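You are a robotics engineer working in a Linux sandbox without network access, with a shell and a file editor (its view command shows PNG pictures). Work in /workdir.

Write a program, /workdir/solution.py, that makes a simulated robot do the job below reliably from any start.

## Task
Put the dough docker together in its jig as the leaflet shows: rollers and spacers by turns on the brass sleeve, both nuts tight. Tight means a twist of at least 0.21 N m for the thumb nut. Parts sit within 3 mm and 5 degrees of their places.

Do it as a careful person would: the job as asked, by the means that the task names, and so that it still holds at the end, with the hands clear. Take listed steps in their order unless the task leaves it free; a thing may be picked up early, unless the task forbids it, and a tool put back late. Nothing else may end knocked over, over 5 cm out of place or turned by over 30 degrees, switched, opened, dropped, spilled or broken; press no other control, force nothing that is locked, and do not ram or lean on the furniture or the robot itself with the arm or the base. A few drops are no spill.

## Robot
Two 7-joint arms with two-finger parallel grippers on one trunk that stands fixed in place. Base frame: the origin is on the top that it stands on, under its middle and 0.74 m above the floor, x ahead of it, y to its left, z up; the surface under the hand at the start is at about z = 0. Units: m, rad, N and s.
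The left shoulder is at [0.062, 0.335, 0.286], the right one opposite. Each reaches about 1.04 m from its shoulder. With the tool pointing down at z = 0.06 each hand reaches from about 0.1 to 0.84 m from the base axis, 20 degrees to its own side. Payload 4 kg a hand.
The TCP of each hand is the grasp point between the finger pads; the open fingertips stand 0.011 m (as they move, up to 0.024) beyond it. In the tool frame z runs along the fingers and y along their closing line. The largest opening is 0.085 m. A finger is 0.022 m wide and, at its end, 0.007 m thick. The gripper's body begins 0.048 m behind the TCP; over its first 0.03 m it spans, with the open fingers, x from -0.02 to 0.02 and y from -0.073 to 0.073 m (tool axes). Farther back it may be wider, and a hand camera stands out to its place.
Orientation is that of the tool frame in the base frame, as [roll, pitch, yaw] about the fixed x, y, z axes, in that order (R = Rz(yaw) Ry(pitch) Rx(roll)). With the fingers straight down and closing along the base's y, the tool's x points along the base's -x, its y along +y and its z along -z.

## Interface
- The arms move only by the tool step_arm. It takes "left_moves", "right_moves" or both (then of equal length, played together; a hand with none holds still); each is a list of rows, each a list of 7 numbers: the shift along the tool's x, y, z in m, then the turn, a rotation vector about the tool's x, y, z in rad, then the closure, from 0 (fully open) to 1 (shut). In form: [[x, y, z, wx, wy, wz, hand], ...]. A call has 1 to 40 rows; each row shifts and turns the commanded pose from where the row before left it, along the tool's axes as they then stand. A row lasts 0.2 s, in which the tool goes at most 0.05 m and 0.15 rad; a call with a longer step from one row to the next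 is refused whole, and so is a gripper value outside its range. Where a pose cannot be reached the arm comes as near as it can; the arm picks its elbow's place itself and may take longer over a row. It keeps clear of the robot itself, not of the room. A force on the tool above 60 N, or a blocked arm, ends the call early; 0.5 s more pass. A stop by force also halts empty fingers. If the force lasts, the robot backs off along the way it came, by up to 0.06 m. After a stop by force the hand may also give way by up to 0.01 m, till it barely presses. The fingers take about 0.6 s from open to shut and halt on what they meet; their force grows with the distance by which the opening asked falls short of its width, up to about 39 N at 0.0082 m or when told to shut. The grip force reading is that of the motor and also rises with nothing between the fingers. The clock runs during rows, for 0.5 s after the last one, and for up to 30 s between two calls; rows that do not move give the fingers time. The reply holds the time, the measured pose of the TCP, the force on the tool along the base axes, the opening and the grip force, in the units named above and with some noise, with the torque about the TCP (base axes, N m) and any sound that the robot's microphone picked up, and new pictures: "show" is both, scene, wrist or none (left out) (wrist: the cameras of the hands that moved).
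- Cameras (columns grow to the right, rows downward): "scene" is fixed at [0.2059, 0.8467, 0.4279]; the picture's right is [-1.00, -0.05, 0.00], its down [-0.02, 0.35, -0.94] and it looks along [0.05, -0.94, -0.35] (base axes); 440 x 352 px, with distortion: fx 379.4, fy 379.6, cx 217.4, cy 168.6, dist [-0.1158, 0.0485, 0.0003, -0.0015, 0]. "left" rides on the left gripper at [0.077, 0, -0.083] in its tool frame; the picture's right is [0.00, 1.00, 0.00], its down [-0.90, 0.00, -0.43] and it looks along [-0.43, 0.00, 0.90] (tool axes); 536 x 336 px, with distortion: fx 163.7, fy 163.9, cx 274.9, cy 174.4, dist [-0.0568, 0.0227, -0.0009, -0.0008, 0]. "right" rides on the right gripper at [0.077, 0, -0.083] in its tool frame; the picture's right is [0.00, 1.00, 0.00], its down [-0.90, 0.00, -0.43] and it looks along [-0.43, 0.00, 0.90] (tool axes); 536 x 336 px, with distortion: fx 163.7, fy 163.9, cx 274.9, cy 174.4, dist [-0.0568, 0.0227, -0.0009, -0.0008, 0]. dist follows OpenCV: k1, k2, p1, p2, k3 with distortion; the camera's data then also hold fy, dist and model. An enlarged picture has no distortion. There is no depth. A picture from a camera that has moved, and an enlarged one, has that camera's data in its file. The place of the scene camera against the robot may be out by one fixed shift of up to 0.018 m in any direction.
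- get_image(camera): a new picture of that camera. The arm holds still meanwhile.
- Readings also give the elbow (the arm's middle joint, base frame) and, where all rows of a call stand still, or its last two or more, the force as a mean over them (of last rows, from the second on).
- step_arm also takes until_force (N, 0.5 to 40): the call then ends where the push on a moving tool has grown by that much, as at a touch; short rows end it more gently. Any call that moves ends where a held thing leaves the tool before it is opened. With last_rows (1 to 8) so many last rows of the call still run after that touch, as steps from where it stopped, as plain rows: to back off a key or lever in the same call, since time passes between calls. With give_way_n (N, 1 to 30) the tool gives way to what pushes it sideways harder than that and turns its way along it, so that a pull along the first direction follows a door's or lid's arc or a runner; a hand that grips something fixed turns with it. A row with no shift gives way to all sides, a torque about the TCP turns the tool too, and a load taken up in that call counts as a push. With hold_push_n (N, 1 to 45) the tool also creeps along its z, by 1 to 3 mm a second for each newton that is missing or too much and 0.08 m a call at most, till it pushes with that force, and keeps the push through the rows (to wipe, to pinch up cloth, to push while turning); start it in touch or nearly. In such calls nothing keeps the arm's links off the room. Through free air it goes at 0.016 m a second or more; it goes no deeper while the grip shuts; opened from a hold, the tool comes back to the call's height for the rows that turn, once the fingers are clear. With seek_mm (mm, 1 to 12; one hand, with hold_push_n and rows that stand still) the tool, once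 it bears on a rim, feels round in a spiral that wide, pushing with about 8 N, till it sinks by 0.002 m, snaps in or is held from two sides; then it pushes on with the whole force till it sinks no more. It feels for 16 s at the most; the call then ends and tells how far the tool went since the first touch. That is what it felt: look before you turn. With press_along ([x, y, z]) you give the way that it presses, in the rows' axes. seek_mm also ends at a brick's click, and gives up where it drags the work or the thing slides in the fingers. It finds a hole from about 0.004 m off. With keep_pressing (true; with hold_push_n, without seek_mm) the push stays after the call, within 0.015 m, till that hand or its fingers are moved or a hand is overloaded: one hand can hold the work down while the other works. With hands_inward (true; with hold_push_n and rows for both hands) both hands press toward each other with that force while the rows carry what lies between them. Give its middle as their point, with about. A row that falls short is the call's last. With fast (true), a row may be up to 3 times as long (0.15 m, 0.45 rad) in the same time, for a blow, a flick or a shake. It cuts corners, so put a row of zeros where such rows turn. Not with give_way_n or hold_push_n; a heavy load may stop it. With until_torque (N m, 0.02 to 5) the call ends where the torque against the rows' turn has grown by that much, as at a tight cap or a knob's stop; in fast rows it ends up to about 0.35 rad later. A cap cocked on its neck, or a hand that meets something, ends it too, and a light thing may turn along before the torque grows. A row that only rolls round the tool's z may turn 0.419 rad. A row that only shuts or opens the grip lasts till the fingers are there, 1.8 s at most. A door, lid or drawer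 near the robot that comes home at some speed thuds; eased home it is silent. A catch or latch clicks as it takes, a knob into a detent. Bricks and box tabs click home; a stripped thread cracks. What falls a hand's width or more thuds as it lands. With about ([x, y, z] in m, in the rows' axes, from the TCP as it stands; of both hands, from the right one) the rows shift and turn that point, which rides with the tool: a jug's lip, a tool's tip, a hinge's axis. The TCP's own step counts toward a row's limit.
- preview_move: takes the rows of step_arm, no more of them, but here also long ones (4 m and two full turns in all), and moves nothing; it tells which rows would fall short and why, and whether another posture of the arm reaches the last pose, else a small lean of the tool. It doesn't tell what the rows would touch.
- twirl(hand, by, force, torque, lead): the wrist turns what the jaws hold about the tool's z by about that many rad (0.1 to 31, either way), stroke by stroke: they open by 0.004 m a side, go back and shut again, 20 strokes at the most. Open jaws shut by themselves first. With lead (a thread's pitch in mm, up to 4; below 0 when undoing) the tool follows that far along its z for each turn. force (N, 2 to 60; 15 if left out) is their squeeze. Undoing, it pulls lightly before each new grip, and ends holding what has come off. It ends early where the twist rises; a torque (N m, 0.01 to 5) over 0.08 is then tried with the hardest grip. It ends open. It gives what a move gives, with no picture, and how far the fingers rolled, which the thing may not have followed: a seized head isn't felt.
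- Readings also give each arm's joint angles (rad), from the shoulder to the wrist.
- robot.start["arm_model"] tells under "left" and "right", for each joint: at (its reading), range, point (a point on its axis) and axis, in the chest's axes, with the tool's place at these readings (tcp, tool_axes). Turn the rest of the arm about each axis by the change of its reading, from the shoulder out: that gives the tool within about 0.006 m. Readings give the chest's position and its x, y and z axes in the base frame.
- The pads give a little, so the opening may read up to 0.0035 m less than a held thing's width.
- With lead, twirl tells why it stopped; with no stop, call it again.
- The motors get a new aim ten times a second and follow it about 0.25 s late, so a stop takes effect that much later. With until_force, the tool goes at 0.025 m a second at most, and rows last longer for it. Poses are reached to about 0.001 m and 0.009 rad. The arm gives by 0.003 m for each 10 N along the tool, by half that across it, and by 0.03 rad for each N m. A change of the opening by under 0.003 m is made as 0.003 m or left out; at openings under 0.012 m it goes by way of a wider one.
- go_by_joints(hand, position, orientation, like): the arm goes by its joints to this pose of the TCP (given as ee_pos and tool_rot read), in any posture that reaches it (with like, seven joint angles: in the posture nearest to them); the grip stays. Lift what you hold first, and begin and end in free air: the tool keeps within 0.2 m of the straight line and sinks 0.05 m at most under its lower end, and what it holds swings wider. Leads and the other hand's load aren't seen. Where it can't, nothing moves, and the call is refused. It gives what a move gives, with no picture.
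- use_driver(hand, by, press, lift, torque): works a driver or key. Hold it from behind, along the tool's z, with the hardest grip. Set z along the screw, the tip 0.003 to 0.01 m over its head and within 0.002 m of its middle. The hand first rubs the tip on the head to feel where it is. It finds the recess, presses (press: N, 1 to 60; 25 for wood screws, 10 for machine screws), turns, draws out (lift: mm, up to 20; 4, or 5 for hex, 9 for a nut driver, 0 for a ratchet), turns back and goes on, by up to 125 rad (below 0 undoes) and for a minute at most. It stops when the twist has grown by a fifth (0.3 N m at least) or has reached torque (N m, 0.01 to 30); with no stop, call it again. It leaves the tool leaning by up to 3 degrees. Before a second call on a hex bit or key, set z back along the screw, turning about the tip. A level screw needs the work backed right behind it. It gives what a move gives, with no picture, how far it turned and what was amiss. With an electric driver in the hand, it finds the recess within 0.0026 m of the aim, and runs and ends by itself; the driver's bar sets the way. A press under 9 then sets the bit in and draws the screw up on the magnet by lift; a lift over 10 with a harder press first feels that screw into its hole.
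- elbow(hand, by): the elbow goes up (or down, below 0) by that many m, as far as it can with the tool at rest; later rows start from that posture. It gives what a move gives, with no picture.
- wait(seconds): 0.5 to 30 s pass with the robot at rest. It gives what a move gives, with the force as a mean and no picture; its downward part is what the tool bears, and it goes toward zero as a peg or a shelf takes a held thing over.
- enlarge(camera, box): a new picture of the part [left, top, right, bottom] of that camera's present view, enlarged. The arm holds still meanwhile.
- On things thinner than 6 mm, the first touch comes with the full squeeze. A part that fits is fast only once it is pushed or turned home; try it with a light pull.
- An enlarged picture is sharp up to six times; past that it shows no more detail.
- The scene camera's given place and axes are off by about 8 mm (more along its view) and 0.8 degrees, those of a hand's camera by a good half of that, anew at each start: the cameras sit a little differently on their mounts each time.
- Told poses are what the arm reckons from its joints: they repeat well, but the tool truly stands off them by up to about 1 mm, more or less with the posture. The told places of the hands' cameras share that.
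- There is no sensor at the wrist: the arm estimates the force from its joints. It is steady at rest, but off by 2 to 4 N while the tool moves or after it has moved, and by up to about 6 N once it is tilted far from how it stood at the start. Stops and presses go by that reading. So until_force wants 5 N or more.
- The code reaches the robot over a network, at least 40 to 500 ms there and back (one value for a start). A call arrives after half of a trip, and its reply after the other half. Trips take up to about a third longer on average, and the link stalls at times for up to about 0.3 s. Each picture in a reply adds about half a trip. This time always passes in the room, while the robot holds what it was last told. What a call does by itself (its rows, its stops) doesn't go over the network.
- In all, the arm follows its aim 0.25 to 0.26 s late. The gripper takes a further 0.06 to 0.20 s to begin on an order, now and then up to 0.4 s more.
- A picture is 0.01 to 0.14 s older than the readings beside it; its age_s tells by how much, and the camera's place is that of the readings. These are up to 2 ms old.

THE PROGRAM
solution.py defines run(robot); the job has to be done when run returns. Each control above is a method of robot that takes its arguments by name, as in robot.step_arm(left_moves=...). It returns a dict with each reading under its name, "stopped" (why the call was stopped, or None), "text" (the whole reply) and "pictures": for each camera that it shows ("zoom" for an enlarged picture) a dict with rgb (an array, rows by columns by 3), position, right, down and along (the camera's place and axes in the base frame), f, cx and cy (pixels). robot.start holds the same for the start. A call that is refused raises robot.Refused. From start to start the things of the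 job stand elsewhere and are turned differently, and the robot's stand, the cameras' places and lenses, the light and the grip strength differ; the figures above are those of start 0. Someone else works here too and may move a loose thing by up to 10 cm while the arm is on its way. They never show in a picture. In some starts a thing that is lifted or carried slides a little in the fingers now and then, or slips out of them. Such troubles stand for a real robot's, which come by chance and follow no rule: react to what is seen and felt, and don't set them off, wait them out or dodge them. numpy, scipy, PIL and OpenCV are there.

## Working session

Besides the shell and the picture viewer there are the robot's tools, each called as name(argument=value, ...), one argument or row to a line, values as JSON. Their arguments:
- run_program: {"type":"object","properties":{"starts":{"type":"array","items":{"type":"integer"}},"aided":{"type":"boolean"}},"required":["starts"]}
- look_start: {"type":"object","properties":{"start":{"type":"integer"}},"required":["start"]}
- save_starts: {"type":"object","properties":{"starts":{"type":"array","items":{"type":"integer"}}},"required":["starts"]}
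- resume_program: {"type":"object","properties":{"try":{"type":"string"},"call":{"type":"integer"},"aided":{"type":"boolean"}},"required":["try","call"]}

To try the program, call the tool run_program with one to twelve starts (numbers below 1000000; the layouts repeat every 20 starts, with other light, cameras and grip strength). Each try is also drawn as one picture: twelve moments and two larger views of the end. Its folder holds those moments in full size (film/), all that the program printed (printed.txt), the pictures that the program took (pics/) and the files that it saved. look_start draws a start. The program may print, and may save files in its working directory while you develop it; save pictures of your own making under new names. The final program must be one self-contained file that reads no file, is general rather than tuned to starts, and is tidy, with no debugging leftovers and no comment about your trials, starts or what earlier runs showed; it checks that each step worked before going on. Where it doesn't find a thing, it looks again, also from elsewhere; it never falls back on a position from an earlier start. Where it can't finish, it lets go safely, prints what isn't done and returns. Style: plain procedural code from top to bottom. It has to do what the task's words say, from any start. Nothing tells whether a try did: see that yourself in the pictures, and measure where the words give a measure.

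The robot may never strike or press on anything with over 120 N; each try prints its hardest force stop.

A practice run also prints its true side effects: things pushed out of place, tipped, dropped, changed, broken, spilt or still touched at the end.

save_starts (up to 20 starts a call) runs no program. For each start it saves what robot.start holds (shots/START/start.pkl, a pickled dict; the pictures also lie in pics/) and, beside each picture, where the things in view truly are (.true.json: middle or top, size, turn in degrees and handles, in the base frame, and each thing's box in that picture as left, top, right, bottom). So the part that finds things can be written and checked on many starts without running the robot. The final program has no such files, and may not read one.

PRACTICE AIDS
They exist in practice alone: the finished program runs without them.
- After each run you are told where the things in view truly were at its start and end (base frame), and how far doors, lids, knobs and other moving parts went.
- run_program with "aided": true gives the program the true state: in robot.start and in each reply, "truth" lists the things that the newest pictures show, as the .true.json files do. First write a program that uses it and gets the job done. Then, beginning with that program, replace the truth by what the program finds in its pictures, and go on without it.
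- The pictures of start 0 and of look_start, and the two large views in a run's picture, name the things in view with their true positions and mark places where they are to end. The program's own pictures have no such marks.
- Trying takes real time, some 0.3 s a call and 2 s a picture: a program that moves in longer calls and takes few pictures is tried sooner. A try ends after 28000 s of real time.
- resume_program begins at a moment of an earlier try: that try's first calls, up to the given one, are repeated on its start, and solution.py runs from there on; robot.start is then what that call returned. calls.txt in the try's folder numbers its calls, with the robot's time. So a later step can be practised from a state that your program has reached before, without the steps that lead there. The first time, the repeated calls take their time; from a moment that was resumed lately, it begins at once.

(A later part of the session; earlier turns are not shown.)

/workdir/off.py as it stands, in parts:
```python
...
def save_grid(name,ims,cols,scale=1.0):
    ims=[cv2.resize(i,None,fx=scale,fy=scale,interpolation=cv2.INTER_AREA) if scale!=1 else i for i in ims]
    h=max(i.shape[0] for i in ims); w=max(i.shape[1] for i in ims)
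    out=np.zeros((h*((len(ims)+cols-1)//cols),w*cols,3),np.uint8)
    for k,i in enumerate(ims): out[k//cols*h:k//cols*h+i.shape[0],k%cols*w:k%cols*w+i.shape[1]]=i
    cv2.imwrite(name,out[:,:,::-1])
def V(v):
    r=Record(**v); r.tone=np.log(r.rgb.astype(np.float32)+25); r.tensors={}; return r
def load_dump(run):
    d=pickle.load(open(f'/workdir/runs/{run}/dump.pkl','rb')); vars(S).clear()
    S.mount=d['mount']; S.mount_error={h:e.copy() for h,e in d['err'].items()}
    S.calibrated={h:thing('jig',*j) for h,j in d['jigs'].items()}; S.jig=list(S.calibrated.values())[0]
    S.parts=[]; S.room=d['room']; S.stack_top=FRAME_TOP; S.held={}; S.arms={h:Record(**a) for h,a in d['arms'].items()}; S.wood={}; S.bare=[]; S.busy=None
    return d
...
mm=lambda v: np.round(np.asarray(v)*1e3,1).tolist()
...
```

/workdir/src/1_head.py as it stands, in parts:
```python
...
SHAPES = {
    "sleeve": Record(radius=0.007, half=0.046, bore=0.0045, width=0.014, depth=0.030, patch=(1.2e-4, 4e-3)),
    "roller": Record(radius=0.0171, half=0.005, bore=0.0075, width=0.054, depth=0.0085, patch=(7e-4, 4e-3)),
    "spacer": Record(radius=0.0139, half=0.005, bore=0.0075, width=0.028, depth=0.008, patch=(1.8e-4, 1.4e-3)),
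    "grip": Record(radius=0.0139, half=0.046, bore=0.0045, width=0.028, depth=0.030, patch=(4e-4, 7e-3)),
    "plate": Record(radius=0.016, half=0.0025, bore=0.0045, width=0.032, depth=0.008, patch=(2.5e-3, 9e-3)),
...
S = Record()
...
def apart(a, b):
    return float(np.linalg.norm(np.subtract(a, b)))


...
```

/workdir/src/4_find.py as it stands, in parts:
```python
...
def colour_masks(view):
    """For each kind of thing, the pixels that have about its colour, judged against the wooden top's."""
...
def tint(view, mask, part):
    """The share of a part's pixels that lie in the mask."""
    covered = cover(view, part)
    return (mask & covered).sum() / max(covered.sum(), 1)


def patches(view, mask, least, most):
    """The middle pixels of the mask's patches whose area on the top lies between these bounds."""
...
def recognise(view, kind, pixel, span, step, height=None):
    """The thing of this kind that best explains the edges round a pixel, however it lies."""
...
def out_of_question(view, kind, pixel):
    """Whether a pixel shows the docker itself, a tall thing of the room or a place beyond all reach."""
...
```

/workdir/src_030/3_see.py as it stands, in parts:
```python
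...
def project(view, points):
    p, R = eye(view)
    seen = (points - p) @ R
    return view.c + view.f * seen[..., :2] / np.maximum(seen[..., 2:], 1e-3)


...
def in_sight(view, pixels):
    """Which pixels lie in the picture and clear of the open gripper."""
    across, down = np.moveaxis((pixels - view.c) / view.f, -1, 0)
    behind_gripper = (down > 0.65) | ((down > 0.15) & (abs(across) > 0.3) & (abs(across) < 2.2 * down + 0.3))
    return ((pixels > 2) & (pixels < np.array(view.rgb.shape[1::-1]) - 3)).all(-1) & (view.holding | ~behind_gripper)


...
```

```bash
cd /workdir && cat src/7_job.py; cat dev/log.py; cat dev/drop.py; cat show.sh brief.sh
```

```text
# ---------------------------------------------------------------- the job

def begin(robot):
    vars(S).clear()
    S.robot, S.now = robot, dict(robot.start)
    S.arms = {hand: read_arm(hand) for hand in HANDS}
    S.aim = {hand: tool(hand) for hand in HANDS}
    S.asked = {hand: WIDEST for hand in HANDS}
    S.lenses = robot.start["pictures"]
    S.mount = {hand: tool(hand)[1].T @ camera_axes(S.lenses[hand]) for hand in HANDS}
    S.mount_error = {hand: np.zeros(6) for hand in HANDS}
    S.skew = {hand: camera_skew(hand, S.lenses[hand]) for hand in HANDS}
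    S.busy, S.held, S.calibrated, S.wood = None, {}, {}, {}
    S.jig, S.room, S.stack_top = None, np.zeros((0, 4)), FRAME_TOP
    S.parts, S.failed, S.bare, S.missed, S.wanted = [], [], [], [], set(SHAPES)


def leaflet():
    """The steps: the part, where along the frame and how high its middle ends, and how it is turned."""
    steps = [("sleeve", POST_X, (FRAME_TOP + SLEEVE_TOP) / 2, 0.0)]
    for k in range(9):
        steps.append(("spacer" if k % 2 else "roller", POST_X, FRAME_TOP + 0.01 * k + 0.005, (k % 4 == 2) * PIN_STEP / 2))
    steps += [("grip", -POST_X, (FRAME_TOP + SLEEVE_TOP) / 2, 0.0), ("plate", 0.0, (SLEEVE_TOP + PLATE_TOP) / 2, 0.0)]
    steps += [("nut", x, PLATE_TOP + underside("nut"), 0.0) for x in (POST_X, -POST_X)]
    return [Record(kind=kind, x=x, z=z, turn=turn) for kind, x, z, turn in steps]


def feel_down(hand, pose, guarded, force):
    """Goes down to a pose, and over the last stretch stops at a touch."""
    if move(hand, [(pose[0] + guarded * Z, pose[1])]):
        move(hand, [pose], step=0.02, until_force=force)


def grasp(way, part):
    """Goes down from above the part and grips it; tells whether it is in the fingers."""
    hand, (p, R) = way.hand, way.poses[1]
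    set_fingers(hand, way.width)
    feel_down(hand, (p, R), 0.035 if part.kind in TUBES and upright(part) else 0.02, 6)
    short = tool(hand)[0] - p
    if np.linalg.norm(short) < 0.003:
        set_fingers(hand, 0.0)
        if holding(hand, part.kind):
            S.held[hand] = thing(part.kind, way.held.p - short[2] * R[2], way.held.R)
            move(hand, [(p + 0.025 * Z, R)], step=0.01, until_force=20)
            if tool(hand)[0][2] > p[2] + 0.018:
                forget(part)
                return True
            del S.held[hand]
        set_fingers(hand, way.width)
    move(hand, way.poses[:1])
    open_wide(hand)
    return False


def take(step):
    """Finds the step's part, looks at it from close by and grips it; returns the hand if it is ready to place it."""
    part, refused = find(step.kind), []
    glanced, examined, looks, misses = False, None, 0, 0
    while len(refused) < 8 and misses < 3:
        way = plan_grasp(part, step, refused, 0.8 + 1.5 * looks)
        if way is None:
            break
        hand, near = way.hand, close_by(way)
        if not (near or go_high(way)):
            refused.append(way)
            continue
        if examined != hand or not near and looks < 3:
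            examined = None
            open_wide(hand)
        if not glanced:
            glanced = True
            look_over(hand, part.p, part.kind)
            if all(other is not part for other in S.parts):
                break
        elif not go_low(way):
            refused.append(way)
        elif examined is None:
            examined, looks = hand, looks + 1
            if looks > 8 or not examine(hand, part):
                break
        elif not grasp(way, part):
            examined, misses = None, misses + 1
            refused.append(way)
        elif to_be_righted(part):
            set_down(hand)
            return None
        else:
            return hand
    forget(part)
    S.failed.append(part)
    S.missed = [at_height(part.p, 0)]
    return None


def let_go(hand):
    """Opens the fingers a little and lifts them clear."""
    set_fingers(hand, SHAPES[S.held.pop(hand).kind].width + 0.012)
    if tool(hand)[0][2] < 0.25:
        move(hand, [overhead(hand, S.aim[hand], S.aim[hand][0][2] + 0.045)], step=0.02)


def bottom_of_held(hand):
    return in_base(S.held[hand], tool(hand)).p[2] - underside(S.held[hand].kind)


def threaded(hand, step):
    """Whether the held part is so low that its post must be passing through it."""
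    return bottom_of_held(hand) < {"nut": POST_TOP - 0.0017, "plate": SLEEVE_TOP + 0.003}.get(step.kind, SLEEVE_TOP - 0.007)


def feel_for_bore(hand):
    """Circles the held part on the rim that it has met, until it slips over it."""
    call("step_arm", **{hand + "_moves": rows_along(hand, [S.aim[hand]] * 2, 1.0)},
         hold_push_n=8, seek_mm=4, press_along=(-tool(hand)[1][2]).tolist())
    S.aim[hand] = tool(hand)
    check_hold(hand)


def lower_onto_post(hand, step):
    """Brings the held part down over its post; tells whether it went on."""
    blind = []
    for attempt in range(4):
        way = go(lambda refused: plan_placing(hand, S.held[hand], step, refused + blind))
        if way is None:
            return False
        measure_in_hand(hand)
        if step.kind == "plate":
            find_posts(hand, (POST_X, -POST_X))
        elif not find_posts(hand, (step.x,)):
            blind.append(way)
            if len(blind) == 3:
                raise Stuck("the post is not standing where it was")
            continue
        held = S.held[hand]
        clear = carrying(held, on_jig(step.x, POST_TOP + 0.018 + underside(step.kind)), way.yaw)
        end = carrying(held, on_jig(step.x, lowest_hold(held, step) - 0.0005), way.yaw)
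        if not move(hand, [clear], step=0.015):
            continue
        move(hand, [end], step=0.02, until_force=8)
        if attempt and not threaded(hand, step):
            feel_for_bore(hand)
            move(hand, [(at_height(S.aim[hand][0], end[0][2]), end[1])], step=0.02, until_force=8)
        missed_thread = step.kind == "nut" and bottom_of_held(hand) < PLATE_TOP + 0.002
        if threaded(hand, step) and not missed_thread:
            return True
        move(hand, [(at_height(S.aim[hand][0], clear[0][2]), clear[1])], step=0.015)
        if missed_thread:
            S.held[hand] = turned_over(held)
            return False
    return False


def set_down(hand):
    """Puts the held part on a bare spot, or failing that on what is below it, and lets go."""
    with suppress(Slipped):
        way = go(lambda refused: plan_setting_down(hand, S.held[hand], refused))
        if way:
            measure_in_hand(hand)
            p, R = carrying(S.held[hand], *way.place)
            feel_down(hand, (p - 0.004 * Z, R), 0.02, 5)
        else:
            move(hand, [(at_height(S.aim[hand][0], 0.02), S.aim[hand][1])], until_force=6)
    S.missed = [at_height(tool(hand)[0], 0)]
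    let_go(hand)


def press_down(hand, step):
    """Pushes a part that hangs on its post down with the fingertips."""
    width = 2 * SHAPES[step.kind].bore + 0.003
    lowest = max(step.z + SHAPES[step.kind].half + fingertip(width), POST_TOP - 0.042)
    way = go(lambda refused: plan_over_post(hand, step.x, [0.2, lowest], refused))
    if way:
        set_fingers(hand, width)
        move(hand, way.poses[1:], step=0.02, until_force=12)
        move(hand, way.poses[:1])
        open_wide(hand)


def turn_nut(hand, place, angle, torque):
    """Sets the open fingers squarely round the nut and turns it on; tells whether the twist rose to the torque."""
    R = S.aim[hand][1]
    move(hand, [(place, swing(R[:, 2], -Z) @ R)], until_force=6)
    reply = call("twirl", hand=hand, by=angle, force=15, torque=torque, lead=THREAD_PITCH_MM)
    S.aim[hand] = tool(hand)
    return "rose to the torque" in (reply["stopped"] or "")


def screw_on(hand, step, above):
    """Runs the nut that sits on its post down the thread and tightens it; tells whether it is tight."""
    home = step.z + SHAPES["nut"].half - SHAPES["nut"].depth + fingertip(SHAPES["nut"].width)
    height = home + max(above, 0.0)
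    if not go(lambda refused: plan_over_post(hand, step.x, [0.185, height, home], refused, wrist_room=1.5)):
        return False
    set_fingers(hand, 0.042)
    for _ in range(6):
        if turn_nut(hand, on_jig(step.x, height), 12.0, SNUG) or S.now["stopped"]:
            break
        height = max(home, height - 12.0 / (2 * np.pi) * THREAD_PITCH_MM / 1000)
    reached = [turn_nut(hand, on_jig(step.x, home), 1.6, TIGHT) for _ in range(2)]
    tight = any(reached) or turn_nut(hand, on_jig(step.x, home), 1.6, SNUG)
    set_fingers(hand, 0.045)
    move(hand, [shifted(hand, 0.04 * Z)])
    return tight


def put_on(step):
    """Fetches the step's part and puts it on its post; returns the hand and how far above its place the part is."""
    for _ in range(18):
        try:
            hand = take(step)
            felt = hand is not None and lower_onto_post(hand, step)
            if hand and not felt:
                set_down(hand)
            if not felt:
                continue
        except Slipped:
            hand, felt = S.busy, False
        left_at = at_height(tool(hand)[0], 0)
        let_go(hand)
        above = height_on_post(hand, step) if apart(left_at, on_jig(step.x, 0)) < 0.08 else None
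        if above is not None or felt:
            return hand, 0.007 if above is None else above
        S.missed = [left_at]
    raise Stuck(f"the {step.kind} could not be brought to its post")


def do_step(step):
    """Puts the step's part on, and presses or screws it home."""
    hand, above = put_on(step)
    tight = step.kind != "nut"
    for _ in range(3):
        if tight and (above is None or above < 0.004):
            return
        if step.kind == "nut":
            tight = screw_on(hand, step, above or 0.0)
        else:
            press_down(hand, step)
        above = height_on_post(hand, step)
        if above is None and not tight:
            S.missed = [on_jig(step.x, 0)]
            hand, above = put_on(step)
    if not tight or (above or 0.0) >= 0.004:
        raise Stuck(f"the {step.kind} did not go home")


def run(robot):
    begin(robot)
    steps = leaflet()
    try:
        survey()
        while steps:
            S.wanted = {step.kind for step in steps}
            S.parts = [part for part in S.parts if part.kind in S.wanted]
            do_step(steps[0])
            if steps[0].kind in ("roller", "spacer"):
                S.stack_top = steps[0].z + SHAPES[steps[0].kind].half
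            steps.pop(0)
    except (Stuck, robot.Refused) as trouble:
        print(f"Stopped: {trouble}. Not done: {', '.join(step.kind for step in steps)}.")
    for hand in HANDS:
        if hand in S.held:
            set_down(hand)
        rise(hand)
import pickle, time as _time
_LOG=open('log.txt','w')
def say(*a): print(round(S.now['clock']),*a,file=_LOG,flush=True)
def mm(v): return np.round(np.asarray(v)*1e3,1).tolist()
def plain(v): return {k:x for k,x in vars(v).items() if k not in('tone','tensors')}
def overlay(name,v,things):
    im=v.rgb[:,:,::-1].copy()
    for t in things:
        for u in project(v,outline(v,t)[0]):
            if abs(u).max()<2000: cv2.circle(im,tuple(np.round(u*16).astype(int).tolist()),12,(0,0,255),-1,cv2.LINE_AA,4)
    cv2.imwrite(f"o_{S.now['clock']:06.1f}_{name}.jpg",im)
def wrap(name,after,before=None):
    f=globals()[name]
    def g(*a,**k):
        b=before(*a,**k) if before else None
        r=f(*a,**k); after(r,b,*a,**k); return r
    globals()[name]=g
FITS=[]; DUMP=dict(pairs=None,tiles=[],calib=[],examine=[],hand=[],post=[])
def _f(r,b,views,part,*a,**k): FITS.append((views,part)); del FITS[:-40]
wrap('fit',_f)
def _call(r,b,control,**k):
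    extra=[l for l in r['text'].split('\n') if l and not l.startswith(('left','right','chest','clock','stopped','fingers rolled','strokes','stops so far','hardest press'))]
    if control!='enlarge' and ((r['stopped'] and 'as much as was asked' not in r['stopped']) or extra or control=='twirl'): say('   !',control,r['stopped'],extra,mm(tool(S.busy or 'left')[0]),r.get('fingers rolled',''))
wrap('call',_call)
wrap('find_jig',lambda r,b: say('jig',mm(S.jig.p),round(np.degrees(heading(S.jig.R[:,0]))),round(FITS[-1][1].score,2)))
def _room(r,b,pairs): say('room',len(S.room)); DUMP['pairs']=[[plain(v) for v in p] for p in pairs]
wrap('map_room',_room)
def _fm(r,b,hand,views): DUMP['calib'].append([plain(v) for v in views]); say('calib',hand,mm(FITS[-1][1].p),np.round(S.mount_error[hand]*[1e3,1e3,1e3,57.3,57.3,57.3],2).tolist(),round(FITS[-1][1].score,2))
wrap('fit_mount',_fm)
def _np(r,b,view,kinds):
    DUMP['tiles'].append(plain(view))
    if S.surveyed:
        new=[(p.kind,mm(p.p),round(p.score,2)) for p in S.parts if all(p is not o for o in b)]; gone=[(p.kind,mm(p.p)) for p in b if all(p is not o for o in S.parts)]
        if new or gone: say('  noted new',new,'gone',gone); overlay('note',view,S.parts)
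wrap('note_parts',_np,lambda *a: list(S.parts))
def _sv(r,b): S.surveyed=True; DUMP['ntiles']=len(DUMP['tiles']); say('parts',*[f"{p.kind}{np.round(p.p*1e3).astype(int).tolist()}{'' if upright(p) else 'T'}:{p.score:.2f}" for p in sorted(S.parts,key=lambda p:p.kind)],'bare',len(S.bare))
wrap('survey',_sv,lambda: setattr(S,'surveyed',False))
def _ex(r,b,hand,part):
    views,seen=FITS[-1]; seen=part if r else seen; DUMP['examine'].append(([plain(v) for v in views],part.kind,b,seen.p,seen.R))
    say('examine',hand,part.kind,r,mm(seen.p),'moved',mm(seen.p-b),'tilt',round(np.degrees(np.arccos(np.clip(seen.R[2,2],-1,1)))),round(seen.score,2),'clutter',len(seen.clutter)); overlay('ex',views[0],[seen])
wrap('examine',_ex,lambda hand,part: part.p.copy())
wrap('grasp',lambda r,b,way,part: say('  grasp',r,'lean',round(np.degrees(np.arccos(min(1,-way.poses[1][1][2,2])))),'cost',round(way.cost,2),'w',opening(way.hand),S.now[way.hand+'_grip_force']))
def _mh(r,h0,hand):
    h=S.held[hand]; v=FITS[-1][0][0]; DUMP['hand'].append((plain(v),h0.kind,h0.p,h0.R))
    say('  in hand',mm(h.p-h0.p),np.round(np.degrees(h0.R@turn_between(h0.R,h.R)),1).tolist(),'stay/slid',round(FITS[-2][1].score,2),round(FITS[-1][1].score,2),'w',opening(hand)); overlay('hand',v,[in_base(h,v.tool)])
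wrap('measure_in_hand',_mh,lambda hand: S.held[hand])
wrap('find_posts',lambda r,b,hand,xs: say('  post',mm(S.jig.p-b)[:2],[round(f[1].score,2) for f in FITS[-len(xs):]]),lambda *a: S.jig.p.copy())
wrap('lower_onto_post',lambda r,b,hand,step: r or say('  NOT LOWERED',mm(tool(hand)[0])))
wrap('carry_across',lambda r,b,way: r or say('  high route',np.round(way.angles[1]-joints(way.hand),1).tolist()))
_call0=call
def call(control,**k):
    try: return _call0(control,**k)
    except S.robot.Refused as e:
        say('   ! REFUSED',control,k.get('hand'),str(e)[:60],mm(k.get('position',0)),np.round(k.get('like',0),1).tolist(),'from',np.round(joints(k.get('hand','left')),1).tolist()); raise
_ch=check_hold
def check_hold(hand):
    try: _ch(hand)
    except Slipped: say('  SLIPPED',S.held[hand].kind,mm(tool(hand)[0]),opening(hand)); raise
def _hp(r,b,hand,step):
    v,p=FITS[-1]; DUMP['post'].append((plain(v[0]),vars(step),S.jig.p,S.jig.R)); say('  on post',step.kind,r and mm(r),round(p.score,2)); overlay('on',v[0],[p])
wrap('height_on_post',_hp)
wrap('feel_for_bore',lambda r,b,hand: say('  SEEK from',mm(b),'to',mm(tool(hand)[0])),lambda hand: tool(hand)[0])
def _mv(r,b,hand,poses,**k):
    if k.get('until_force')==8: say('    down to',mm(in_base(S.held[hand],tool(hand)).p[2]-underside(S.held[hand].kind)),'off',mm(tool(hand)[0]-poses[-1][0])[:2],'skew',mm(S.skew[hand]))
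    elif not r and not k.get('until_force'): say('   ! move short',mm(tool(hand)[0]),mm(poses[-1][0]),np.round(joints(hand),2).tolist())
wrap('move',_mv)
def _save(step):
    st={k:v for k,v in vars(S).items() if k not in('robot','now','lenses')}; st['lenses']={h:dict({k:S.lenses[h][k] for k in('f','cx','cy','dist')},shape=S.lenses[h]['rgb'].shape) for h in HANDS}
    S.count=st['count']=getattr(S,'count',-1)+1; st['now']={k:v for k,v in S.now.items() if k not in('pictures','truth','arm_model')}
    pickle.dump(st,open(f"state_{S.count:02d}.pkl",'wb')); say('STEP',S.count,step.kind,'at',S.now['clock'])
wrap('do_step',lambda *a: None,_save)
wrap('screw_on',lambda r,b,*a: say('  screwed',r))
wrap('set_down',lambda r,b,*a: say('  SET DOWN'))
wrap('press_down',lambda r,b,*a: say('  PRESSED'))
wrap('take',lambda r,b,step: r or say('  TAKE FAILED',step.kind))
wrap('plan_grasp',lambda r,b,part,step,refused,c: (r is None or refused) and say('  plan',part.kind,mm(part.p),r and r.hand,'refused',len(refused)))
_run=run
def run(robot):
    t0=_time.process_time()
    try: _run(robot)
    finally:
        say('END cpu',round(_time.process_time()-t0))
        DUMP.update(skew=S.skew,mount=S.mount,err=S.mount_error,jigs={h:(j.p,j.R) for h,j in S.calibrated.items()},arms={h:vars(a) for h,a in S.arms.items()},room=S.room)
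        pickle.dump(DUMP,open('dump.pkl','wb'))
# practice only: opens the fingers somewhere on the way, to see the recovery
_RNG=np.random.default_rng(); _DR=dict(left=0,armed=False); DROPS=2
_mv0=move
def move(hand,poses,step=0.03,**o):
    if _DR['armed'] and hand in S.held and len(poses)>=4:
        _DR['armed']=False; _DR['left']-=1
        rows=rows_along(hand,poses,step)[:36]; k=int(_RNG.integers(2,len(rows)-1))
        rows=rows[:k]+[r[:6]+[0.3] for r in (rows[k:k+3]+[[0]*7])]
        call('step_arm',**{hand+'_moves':rows}); S.aim[hand]=tool(hand); say('  DROPPED',S.held[hand].kind,mm(tool(hand)[0])); raise Slipped
    return _mv0(hand,poses,step=step,**o)
_lo=lower_onto_post
def lower_onto_post(hand,step):
    _DR['armed']=_DR['left']>0 and S.held[hand].R[2,2]<-0.8
    try: return _lo(hand,step)
    finally: _DR['armed']=False
_po=put_on
def put_on(step):
    _DR["left"]=int(_RNG.random()<0.22)
    return _po(step)
#!/bin/bash
# compact log of a run: ./show.sh RUN [from line] [count]
grep -vE 'twirl None|^[0-9]+   post |down to|REFUSED' runs/$1/log.txt | sed 's/the twist at the wrist rose to the torque asked for/ROSE/; s/; the commanded pose.*one//; s/ moved \[[^]]*\]//; s/ clutter.*//; s/ gone \[\]//' | tail -n +${2:-7} | head -${3:-70} | cut -c1-${4:-130}
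#!/bin/bash
# odd lines of the logs of a batch
for r in runs/$1*; do echo "== $r $(grep -c STEP $r/log.txt) steps, end $(tail -1 $r/log.txt), grip $(grep -m1 -o 'w 0.0[0-9]* [0-9.]*$' $r/log.txt), rose $(grep -c 'rose to' $r/log.txt)"; head -c 600 $r/printed.txt; grep -E '!|SET|PRESS|SEEK|NOT|FAIL|False|None|plan|DROP|SLIP' $r/log.txt | grep -vE "twirl None|twirl the twist|None \['heard: thud|REFUSED" | sed 's/; the commanded pose.*one//; s/ moved \[[^]]*\]//; s/ clutter.*//; s/  */ /g' | cut -c1-${2:-110} | head -${3:-14}; done
```

run_program(
  starts=[81,83,86],
)

```text
start 81: the program ran to its end; ended at 420 s after 200 calls; force stops 0; side effects: none; picture: runs/031_start81/film.png
truly, at the start (base frame, m): brass sleeve middle [0.466, -0.305, 0.054], turned -86.0 degrees; wooden grip middle [0.443, -0.085, 0.046], turned 96.0 degrees; pin roller middle [0.252, 0.247, 0.005], turned 63.0 degrees; pin roller middle [0.218, 0.123, 0.005], turned -97.0 degrees; pin roller middle [0.391, 0.273, 0.005], turned -170.0 degrees; pin roller middle [0.377, 0.091, 0.005], turned 146.0 degrees; pin roller middle [0.489, 0.121, 0.005], turned 152.0 degrees; green spacer middle [0.302, 0.07, 0.005], turned 40.0 degrees; green spacer middle [0.274, -0.067, 0.005], turned -49.0 degrees; green spacer middle [0.263, -0.207, 0.005], turned -161.0 degrees; green spacer middle [0.21, -0.196, 0.005], turned 105.0 degrees; side plate middle [0.389, -0.355, 0.021], turned -86.0 degrees; thumb nut middle [0.16, -0.129, 0.007], turned 17.0 degrees; thumb nut middle [0.321, -0.426, 0.015], turned -31.0 degrees; docker leaflet middle [0.67, 0.112, 0.133], turned -92.0 degrees; docker frame middle [0.36, -0.11, 0.069], turned -90.0 degrees
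truly, at the end (base frame, m): brass sleeve middle [0.399, -0.073, 0.058], turned -130.0 degrees; wooden grip middle [0.443, -0.085, 0.046], turned 96.0 degrees; pin roller middle [0.252, 0.247, 0.005], turned 63.0 degrees; pin roller middle [0.218, 0.123, 0.005], turned -97.0 degrees; pin roller middle [0.391, 0.273, 0.005], turned -170.0 degrees; pin roller middle [0.377, 0.091, 0.005], turned 146.0 degrees; pin roller middle [0.489, 0.121, 0.005], turned 152.0 degrees; green spacer middle [0.302, 0.07, 0.005], turned 40.0 degrees; green spacer middle [0.274, -0.067, 0.005], turned -49.0 degrees; green spacer middle [0.263, -0.207, 0.005], turned -161.0 degrees; green spacer middle [0.21, -0.196, 0.005], turned 105.0 degrees; side plate middle [0.389, -0.355, 0.021], turned -86.0 degrees; thumb nut middle [0.16, -0.129, 0.007], turned 17.0 degrees; thumb nut middle [0.321, -0.427, 0.015], turned -31.0 degrees; ring cake leaflet middle [0.673, -0.62, 0.133], turned -90.0 degrees; almond ring middle [0.495, -0.542, 0.011], turned -90.0 degrees
Stopped: no loose sleeve that can be taken is to be seen. Not done: sleeve, roller, spacer, grip, plate, nut.

start 83: the program ran to its end; ended at 411 s after 194 calls; force stops 0; side effects: none; picture: runs/031_start83/film.png
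truly, at the start (base frame, m): brass sleeve middle [0.422, -0.259, 0.054], turned -91.0 degrees; wooden grip middle [0.27, -0.325, 0.054], turned -137.0 degrees; pin roller middle [0.156, 0.249, 0.005], turned 65.0 degrees; pin roller middle [0.103, 0.097, 0.005], turned -93.0 degrees; pin roller middle [0.348, 0.258, 0.005], turned -27.0 degrees; pin roller middle [0.433, -0.003, 0.005], turned 178.0 degrees; pin roller middle [0.392, 0.142, 0.005], turned -176.0 degrees; green spacer middle [0.258, 0.077, 0.005], turned -149.0 degrees; green spacer middle [0.199, 0.078, 0.005], turned 138.0 degrees; green spacer middle [0.175, 0.001, 0.005], turned -5.0 degrees; green spacer middle [0.178, -0.171, 0.005], turned -153.0 degrees; side plate middle [0.341, -0.302, 0.021], turned -91.0 degrees; thumb nut middle [0.256, -0.218, 0.015], turned 37.0 degrees; thumb nut middle [0.128, -0.261, 0.007], turned 87.0 degrees; docker leaflet middle [0.6, 0.258, 0.133], turned -87.0 degrees; blue parts board middle [0.341, -0.302, 0.015], turned -91.0 degrees
truly, at the end (base frame, m): brass sleeve middle [0.407, 0.044, 0.007], turned -59.0 degrees; wooden grip middle [0.27, -0.325, 0.054], turned -137.0 degrees; pin roller middle [0.156, 0.249, 0.005], turned 65.0 degrees; pin roller middle [0.103, 0.097, 0.005], turned -93.0 degrees; pin roller middle [0.348, 0.258, 0.005], turned -27.0 degrees; pin roller middle [0.433, -0.003, 0.005], turned 178.0 degrees; pin roller middle [0.392, 0.142, 0.005], turned -176.0 degrees; green spacer middle [0.258, 0.077, 0.005], turned -149.0 degrees; green spacer middle [0.199, 0.078, 0.005], turned 138.0 degrees; green spacer middle [0.175, 0.001, 0.005], turned -5.0 degrees; green spacer middle [0.178, -0.171, 0.005], turned -153.0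 degrees; side plate middle [0.341, -0.302, 0.021], turned -91.0 degrees; thumb nut middle [0.256, -0.218, 0.015], turned 37.0 degrees; thumb nut middle [0.128, -0.261, 0.007], turned 87.0 degrees; ring cake leaflet middle [0.623, -0.57, 0.133], turned -90.0 degrees; almond ring middle [0.445, -0.492, 0.011], turned -90.0 degrees
Stopped: no loose sleeve that can be taken is to be seen. Not done: sleeve, roller, spacer, grip, plate, nut.

start 86: the program ran to its end; ended at 387 s after 164 calls; force stops 0; side effects: none; picture: runs/031_start86/film.png
truly, at the start (base frame, m): brass sleeve middle [0.461, -0.277, 0.054], turned -82.0 degrees; wooden grip middle [0.225, -0.206, 0.013], turned 11.0 degrees; pin roller middle [0.211, 0.053, 0.005], turned -40.0 degrees; pin roller middle [0.317, 0.227, 0.005], turned -167.0 degrees; pin roller middle [0.318, 0.072, 0.005], turned -179.0 degrees; pin roller middle [0.422, 0.14, 0.005], turned 160.0 degrees; green spacer middle [0.246, -0.063, 0.005], turned -135.0 degrees; green spacer middle [0.216, -0.129, 0.005], turned 24.0 degrees; green spacer middle [0.169, -0.209, 0.005], turned -65.0 degrees; side plate middle [0.388, -0.332, 0.021], turned -82.0 degrees; thumb nut middle [0.171, -0.269, 0.007], turned -76.0 degrees; thumb nut middle [0.215, -0.351, 0.007], turned 4.0 degrees; docker leaflet middle [0.613, 0.072, 0.133], turned -86.0 degrees; blue parts board middle [0.388, -0.332, 0.015], turned -82.0 degrees; almond ring middle [0.495, -0.542, 0.011], turned -90.0 degrees; docker frame middle [0.36, -0.11, 0.069], turned -90.0 degrees
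truly, at the end (base frame, m): brass sleeve middle [0.337, 0.017, 0.015], turned -10.0 degrees; wooden grip middle [0.225, -0.206, 0.013], turned 11.0 degrees; pin roller middle [0.211, 0.053, 0.005], turned -40.0 degrees; pin roller middle [0.317, 0.227, 0.005], turned -167.0 degrees; pin roller middle [0.316, 0.073, 0.005], turned 177.0 degrees; pin roller middle [0.422, 0.14, 0.005], turned 160.0 degrees; green spacer middle [0.246, -0.063, 0.005], turned -135.0 degrees; green spacer middle [0.216, -0.129, 0.005], turned 24.0 degrees; green spacer middle [0.169, -0.209, 0.005], turned -65.0 degrees; side plate middle [0.388, -0.332, 0.021], turned -82.0 degrees; thumb nut middle [0.171, -0.269, 0.007], turned -76.0 degrees; thumb nut middle [0.215, -0.351, 0.007], turned 4.0 degrees; ring cake leaflet middle [0.673, -0.62, 0.133], turned -90.0 degrees; almond ring middle [0.495, -0.542, 0.011], turned -90.0 degrees; almond ring middle [0.465, -0.69, 0.011], turned -90.0 degrees; almond ring middle [0.465, -0.69, 0.011], turned -90.0 degrees
Stopped: no loose sleeve that can be taken is to be seen. Not done: sleeve, roller, spacer, grip, plate, nut.
```

```bash
cd /workdir; for s in 81 83 86; do echo "== $s"; ./show.sh 031_start$s 5 40 150; done; ls runs/031_start81 | head -40
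```

```text
== 81
125 room 542
125 parts grip[443, -85, 48]:0.64 nut[160, -130, 9]:0.80 nut[323, -427, 14]:0.89 plate[389, -356, 21]:0.90 roller[489, 119, 8]:0.79 roller[392, 273, 8
125 STEP 0 sleeve at 125.4
158 examine left sleeve True [466.4, -305.6, 54.0] tilt 0 0.84
169   grasp True lean 10 cost 0.74 w 0.0136 32.9
169   high route [-0.1, -0.8, -0.0, 1.2, 0.0, -0.4, -0.1]
180    ! step_arm None ['heard: thud'] [312.0, -31.0, 238.6] 
180   DROPPED sleeve [-48.2, 79.1, 238.6]
200   on post sleeve None 0.09
216   noted new [('sleeve', [218.0, -29.4, 9.2], 0.64)] gone [('sleeve', [385.0, 111.5, 51.9])]
229 examine left sleeve True [218.2, -26.6, 7.1] tilt 90 0.68
240   grasp True lean 20 cost 1.87 w 0.0129 33.1
240   high route [0.6, 0.1, 0.1, -0.1, 1.4, 0.6, -2.0]
255    ! step_arm None ['heard: thud'] [378.3, -81.4, 210.8] 
255   DROPPED sleeve [18.1, 28.7, 210.8]
272   on post sleeve None 0.06
286   noted new [('nut', [380.7, 112.8, -15.9], 0.6)]
420 END cpu 79
== 83
132 room 508
132 parts grip[272, -329, 49]:0.61 nut[258, -219, 14]:0.91 nut[129, -260, 12]:0.84 roller[434, -1, 9]:0.79 roller[393, 141, 8]:0.78 roller[349, 258, 8
132 STEP 0 sleeve at 132.0
153   noted new [('plate', [341.8, -301.6, 20.8], 0.88)]
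162 examine left sleeve True [422.1, -259.1, 54.0] tilt 0 0.91
174   grasp True lean 0 cost 0.08 w 0.0133 22.4
174   high route [-0.0, -0.8, -0.0, 1.1, 0.0, -0.4, -0.3]
186    ! step_arm None ['heard: thud'] [280.7, -24.9, 236.9] 
186   DROPPED sleeve [-29.6, 35.2, 236.9]
200   on post sleeve None 0.09
213   noted new [('sleeve', [282.5, -24.4, 49.4], 0.74), ('nut', [368.5, 121.6, 63.8], 0.6), ('nut', [308.3, -24.0, -39.4], 0.6)]
232 examine left sleeve True [281.1, -24.5, 56.5] tilt 0 0.84
244   grasp True lean 0 cost 0.95 w 0.0133 21.9
250    ! step_arm None ['heard: thud'] [335.5, 17.6, 236.7] 
250   DROPPED sleeve [25.2, 77.7, 236.7]
272   on post sleeve None -0.01
283   noted new [('nut', [344.6, -249.5, 14.3], 0.8)]
319   noted new [('sleeve', [654.9, 366.8, 10.0], 0.56)]
410 END cpu 83
== 86
148 room 569
148 parts grip[224, -206, 14]T:0.71 nut[215, -350, 12]:0.86 nut[170, -271, 12]:0.84 plate[387, -333, 21]:0.90 roller[421, 139, 7]:0.81 roller[316, 226
148 STEP 0 sleeve at 148.1
185 examine left sleeve True [460.6, -276.9, 54.0] tilt 0 0.89
198   grasp True lean 10 cost 0.55 w 0.0136 44.9
207    ! step_arm None ['heard: thud'] [360.4, -42.9, 237.8] 
207   DROPPED sleeve [0.6, 67.4, 237.7]
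230   on post sleeve None 0.01
254   noted new [('sleeve', [402.5, 131.4, 49.9], 0.54)]
260   noted new [('grip', [217.5, -170.2, 18.0], 0.55)]
322   noted new [('sleeve', [343.0, -230.6, 10.7], 0.62)]
386   noted new [('nut', [495.6, -548.4, -49.6], 0.6)]
386 END cpu 76
calls.txt
dump.pkl
film
film.png
log.txt
o_0157.6_ex.jpg
o_0199.6_on.jpg
o_0216.4_note.jpg
o_0229.3_ex.jpg
o_0272.1_on.jpg
o_0286.2_note.jpg
pics
printed.txt
solution.py
state_00.pkl
```

```bash
cd /workdir && cat off.py mont.py; for s in 81 83 86; do echo == $s; tail -n +1 runs/031_start$s/calls.txt | tail -95 | grep enlarge | head -12; done; ls runs/031_start81/pics | tail -40 | tr '\n' ' '
```

```text
import glob,pickle,sys,os,time
import numpy as np, cv2
G={}
def load_src():
    t='\n\n'.join(open(f).read() for f in sorted(glob.glob('/workdir/src/*.py')))
    exec(compile(t,'src','exec'),globals())
load_src()
KINDS={'brass sleeve':'sleeve','wooden grip':'grip','pin roller':'roller','green spacer':'spacer','side plate':'plate','thumb nut':'nut'}
def surveys(): return sorted(glob.glob('/workdir/runs/01[45]_start*/survey.pkl'),key=lambda f:f.split('start')[1])
def load(f,calib=True):
    d=pickle.load(open(f,'rb')); vars(S).clear()
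    S.mount=d['mount']; S.mount_error={h:(e.copy() if calib else e*0) for h,e in d['err'].items()}
    S.jig=thing('jig',*d['jig']); S.parts=[]; S.room=np.zeros((0,4)); S.stack_top=FRAME_TOP; S.held={}; S.arms={h:Record(**a) for h,a in d['arms'].items()}; S.placed=[]; S.wood={}; S.cleared=[]
    views=[]; truth=[]
    for v in d['views']:
        r=Record(**v); r.tone=np.log(r.rgb.astype(np.float32)+25); r.tensors={}; views.append(r)
        for t in v['truth']:
            if not any(o['name']==t['name'] and o['centre']==t['centre'] for o in truth): truth.append(t)
    return views,truth
def save_grid(name,ims,cols,scale=1.0):
    ims=[cv2.resize(i,None,fx=scale,fy=scale,interpolation=cv2.INTER_AREA) if scale!=1 else i for i in ims]
    h=max(i.shape[0] for i in ims); w=max(i.shape[1] for i in ims)
    out=np.zeros((h*((len(ims)+cols-1)//cols),w*cols,3),np.uint8)
    for k,i in enumerate(ims): out[k//cols*h:k//cols*h+i.shape[0],k%cols*w:k%cols*w+i.shape[1]]=i
    cv2.imwrite(name,out[:,:,::-1])
def V(v):
    r=Record(**v); r.tone=np.log(r.rgb.astype(np.float32)+25); r.tensors={}; return r
def load_dump(run):
    d=pickle.load(open(f'/workdir/runs/{run}/dump.pkl','rb')); vars(S).clear()
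    S.mount=d['mount']; S.mount_error={h:e.copy() for h,e in d['err'].items()}
    S.calibrated={h:thing('jig',*j) for h,j in d['jigs'].items()}; S.jig=list(S.calibrated.values())[0]
    S.parts=[]; S.room=d['room']; S.stack_top=FRAME_TOP; S.held={}; S.arms={h:Record(**a) for h,a in d['arms'].items()}; S.wood={}; S.bare=[]; S.busy=None
    return d
def draw(v,things,im=None,col=(255,0,0)):
    im=v.rgb.copy() if im is None else im
    for t in things:
        pts=outline(v,t)[0] if not isinstance(t,np.ndarray) else t
        for u in project(v,pts):
            if abs(u).max()<2000: cv2.circle(im,tuple(np.round(u*16).astype(int).tolist()),12,col,-1,cv2.LINE_AA,4)
    return im
mm=lambda v: np.round(np.asarray(v)*1e3,1).tolist()
def load_state(run,k):
    st=pickle.load(open(f'/workdir/runs/{run}/state_{k:02d}.pkl','rb')); vars(S).clear(); vars(S).update(st)
def showway(w):
    if w is None: print('  None'); return
    print('  ',w.hand,'cost',round(w.cost,2),'top',mm(w.top[0]),'lean',round(np.degrees(np.arccos(min(1,-w.top[1][2,2])))),'yaw',round(np.degrees(heading(w.top[1][:,0]))),'q',np.round(w.angles[0],2).tolist())
import json
from PIL import Image
def pic_view(path,hand='left'):
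    j=json.load(open(path.replace('.png','.json'))); rgb=np.array(Image.open(path).convert('RGB'))
    return V(dict(hand=hand,p=np.array(j['position']),R=camera_axes(j),f=j['f'],c=np.array([j['cx'],j['cy']])-0.5,rgb=rgb,holding=False))
import cv2,sys,numpy as np
# usage: mont.py out cols scale files...
out,cols,sc=sys.argv[1],int(sys.argv[2]),float(sys.argv[3]); I=[cv2.imread(f) for f in sys.argv[4:]]
W=int(max(i.shape[1] for i in I)*sc);H=int(max(i.shape[0] for i in I)*sc)
M=np.zeros((H*((len(I)+cols-1)//cols),W*cols,3),np.uint8)
for k,i in enumerate(I):
    i=cv2.resize(i,None,fx=sc,fy=sc,interpolation=cv2.INTER_AREA if sc<1 else cv2.INTER_CUBIC)[:H,:W]
    cv2.putText(i,sys.argv[4+k].split('/')[-1][:-4],(3,14),0,.45,(0,0,255),1)
    M[k//cols*H:k//cols*H+i.shape[0],k%cols*W:k%cols*W+i.shape[1]]=i
cv2.imwrite(out,M)
== 81
108 188.8 s enlarge
111 191.9 s enlarge
116 199.8 s enlarge
120 216.7 s enlarge
121 219.4 s enlarge
123 221.8 s enlarge
126 227.6 s enlarge
128 229.5 s enlarge
148 266.1 s enlarge
151 269.2 s enlarge
154 272.3 s enlarge
158 286.4 s enlarge
== 83
108 194.0 s enlarge
111 197.4 s enlarge
114 200.7 s enlarge
118 213.2 s enlarge
119 219.1 s enlarge
121 222.7 s enlarge
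125 230.7 s enlarge
127 232.5 s enlarge
145 258.8 s enlarge
148 262.2 s enlarge
153 272.3 s enlarge
157 283.0 s enlarge
== 86
69 128.9 s enlarge
74 137.2 s enlarge
79 148.5 s enlarge
82 175.3 s enlarge
85 183.1 s enlarge
87 185.6 s enlarge
105 217.1 s enlarge
108 221.0 s enlarge
113 230.1 s enlarge
117 241.2 s enlarge
118 245.3 s enlarge
120 247.9 s enlarge
175_zoom.json 175_zoom.png 179_zoom.json 179_zoom.png 182_zoom.json 182_zoom.png 187_zoom.json 187_zoom.png 189_zoom.json 189_zoom.png 191_zoom.json 191_zoom.png 195_zoom.json 195_zoom.png 197_zoom.json 197_zoom.png 201_zoom.json 201_zoom.png 203_zoom.json 203_zoom.png 213_zoom.json 213_zoom.png 215_zoom.json 215_zoom.png 218_zoom.json 218_zoom.png 220_zoom.json 220_zoom.png 223_zoom.json 223_zoom.png 226_zoom.json 226_zoom.png 228_zoom.json 228_zoom.png 231_zoom.json 231_zoom.png 233_zoom.json 233_zoom.png 235_zoom.json 235_zoom.png 
```

```bash
cd /workdir && for s in 81 83 86; do ls runs/031_start$s/pics/*.png | sed 's/.*\///; s/_zoom.png//' | tail -32 | tr '\n' ' '; echo; done; grep -n enlarge runs/031_start81/calls.txt | tail -22 | tr '\n' ' '
```

```text
095 099 104 106 130 133 139 144 145 147 151 153 175 179 182 187 189 191 195 197 201 203 213 215 218 220 223 226 228 231 233 235 
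101 105 107 131 134 138 143 144 146 151 153 173 176 182 186 189 191 194 197 200 201 204 207 209 211 214 216 219 221 225 227 229 
074 082 088 094 100 104 108 110 131 134 140 144 145 148 150 151 154 157 160 163 165 176 178 180 181 184 187 189 192 195 197 199 
126:126 227.6 s enlarge 128:128 229.5 s enlarge 148:148 266.1 s enlarge 151:151 269.2 s enlarge 154:154 272.3 s enlarge 158:158 286.4 s enlarge 160:160 293.3 s enlarge 162:162 298.9 s enlarge 165:165 306.6 s enlarge 167:167 313.4 s enlarge 170:170 327.8 s enlarge 172:172 331.6 s enlarge 178:178 352.5 s enlarge 180:180 357.6 s enlarge 182:182 361.4 s enlarge 184:184 367.1 s enlarge 187:187 380.4 s enlarge 189:189 386.4 s enlarge 191:191 394.0 s enlarge 193:193 405.9 s enlarge 195:195 410.6 s enlarge 197:197 420.1 s enlarge 
```

```bash
cd /workdir && python3 mont.py m.png 3 0.9 runs/031_start81/pics/{182,187,189}_zoom.png runs/031_start83/pics/{182,186,189}_zoom.png runs/031_start86/pics/{140,144,145}_zoom.png
```

```text
(no output)
```

View /workdir/m.png

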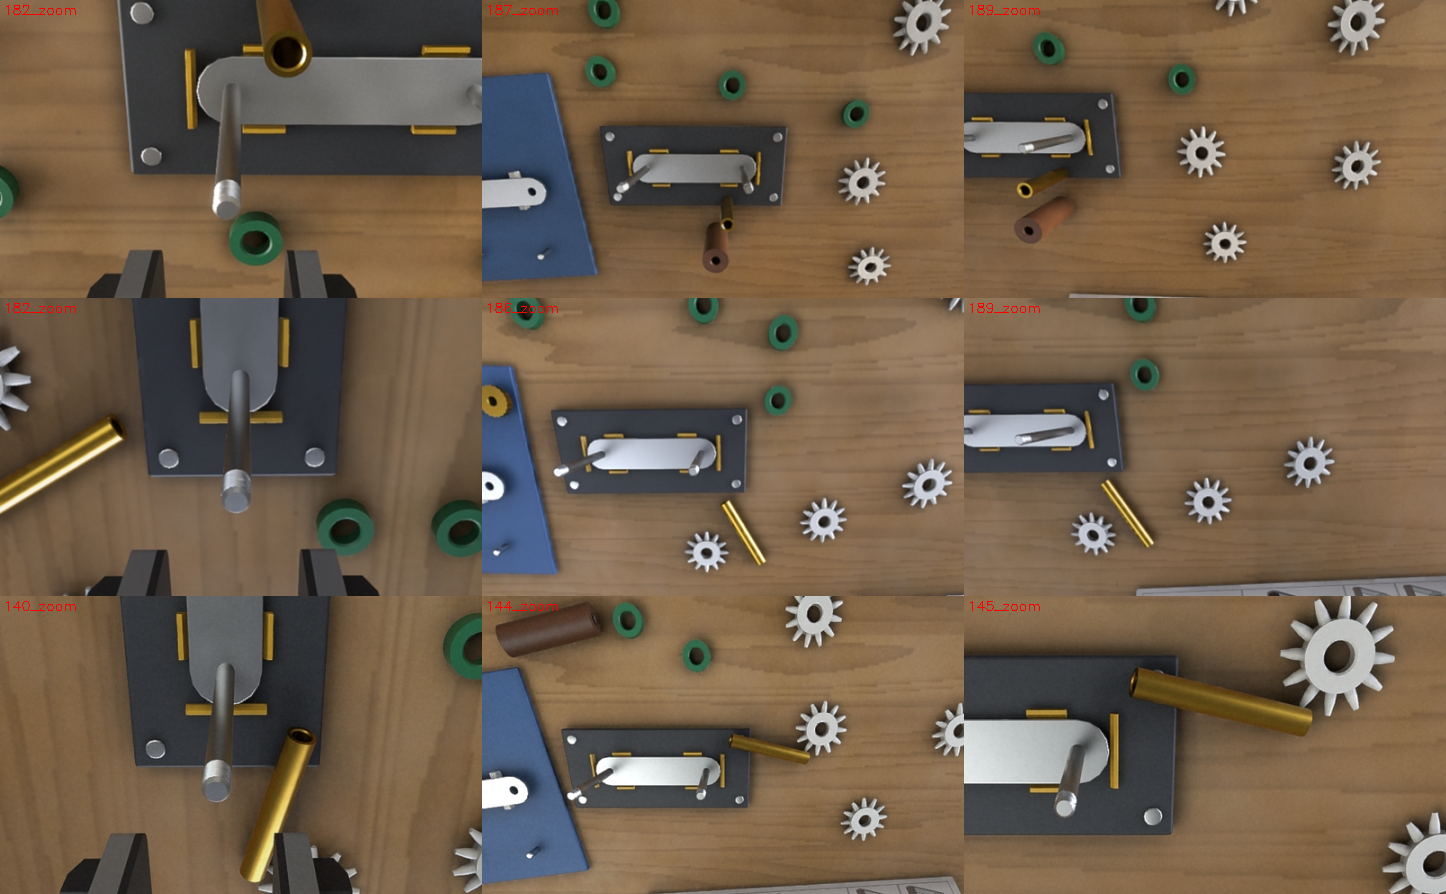

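```bash
cd /workdir && cat > _a.py <<'E'
from off import *
ims=[]
for s,true,idx in ((81,(.399,-.073,.058),(1,2)),(83,(.407,.044,.007),(2,3)),(86,(.337,.017,.015),(1,2))):
    d=load_dump(f'031_start{s}'); true=np.array(true)
    T=d['tiles'][d['ntiles']:]
    n=0
    for k,t in enumerate(T):
        v=V(t); S.jig=S.calibrated[v.hand]
        if not in_sight(v,project(v,true)): continue
        m=colour_masks(v)
        px=[p for p in patches(v,m['sleeve'],*SHAPES['sleeve'].patch)]
        near=[p for p in px if apart(p,project(v,true))<60]
        print(s,k,v.hand,len(px),[(np.round(p-project(v,true)).tolist(),bool(out_of_question(v,'sleeve',p))) for p in near])
        for p in near:
            part=recognise(v,'sleeve',p,0.014,0.002); print('     ',mm(part.p),round(part.R[2,2],2),round(part.score,2),round(tint(v,m['sleeve'],part),2))
        if k>=len(T)-17 and n<3:
            im=v.rgb.copy(); im[m['sleeve']]=(255,0,255); ims.append(im); n+=1
save_grid('a.png',ims,3,0.8)
E
python3 _a.py
```

```text
81 1 left 17 [([-8.0, 18.0], False), ([39.0, -12.0], False), ([-50.0, -9.0], False), ([6.0, -26.0], True), ([35.0, -48.0], False)]
      [454.9, -95.1, 11.2] 0.29 0.49 0.7
      [413.9, -24.3, 10.9] 0.04 0.32 0.06
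      [405.0, -141.7, 10.4] 0.01 0.31 0.05
      [392.2, -64.3, 8.5] 0.05 0.39 0.13
      [359.6, -30.7, 5.6] 0.03 0.46 0.26
81 3 left 16 [([2.0, -28.0], False), ([35.0, -48.0], True)]
      [389.2, -72.6, 8.3] -0.11 0.45 0.49
      [358.3, -46.2, 49.7] 1.0 0.4 0.33
81 4 left 12 [([17.0, -27.0], True)]
      [369.6, -87.2, 12.1] 0.08 0.51 0.04
81 7 left 14 [([-7.0, -33.0], False)]
      [390.2, -62.8, 13.3] 0.05 0.32 0.36
81 12 left 12 [([2.0, -27.0], True)]
      [370.9, -85.7, 11.4] 0.14 0.35 0.05
81 13 left 9 []
81 15 right 12 [([-11.0, -32.0], False), ([32.0, -37.0], True)]
      [386.0, -83.0, 10.1] 0.01 0.31 0.13
      [360.1, -16.9, 12.9] 0.02 0.42 0.12
83 1 left 15 []
83 3 left 9 []
83 4 left 12 [([-20.0, 12.0], False)]
      [402.4, 30.0, 49.2] 1.0 0.47 0.3
83 12 left 14 [([-16.0, -24.0], False)]
      [389.6, 42.0, 11.1] 0.22 0.4 0.57
83 13 left 9 [([-47.0, 33.0], False)]
      [434.8, 19.0, 51.3] 1.0 0.48 0.36
83 15 left 13 []
86 1 left 12 [([-54.0, 23.0], False)]
      [352.5, -44.4, 48.6] 1.0 0.42 0.2
86 2 left 10 [([-52.0, 23.0], False)]
      [357.9, -33.6, 12.2] -0.08 0.38 0.3
86 3 left 18 [([-53.0, 26.0], True)]
      [369.5, -52.2, 12.7] 0.17 0.43 0.18
86 11 left 11 [([-49.0, 20.0], False), ([52.0, -22.0], False)]
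      [360.1, -43.3, 4.3] 0.04 0.45 0.22
      [297.2, 68.6, 49.4] 1.0 0.41 0.35
86 14 right 12 [([-46.0, 31.0], True)]
      [358.5, -16.2, 12.3] 0.05 0.35 0.33
```

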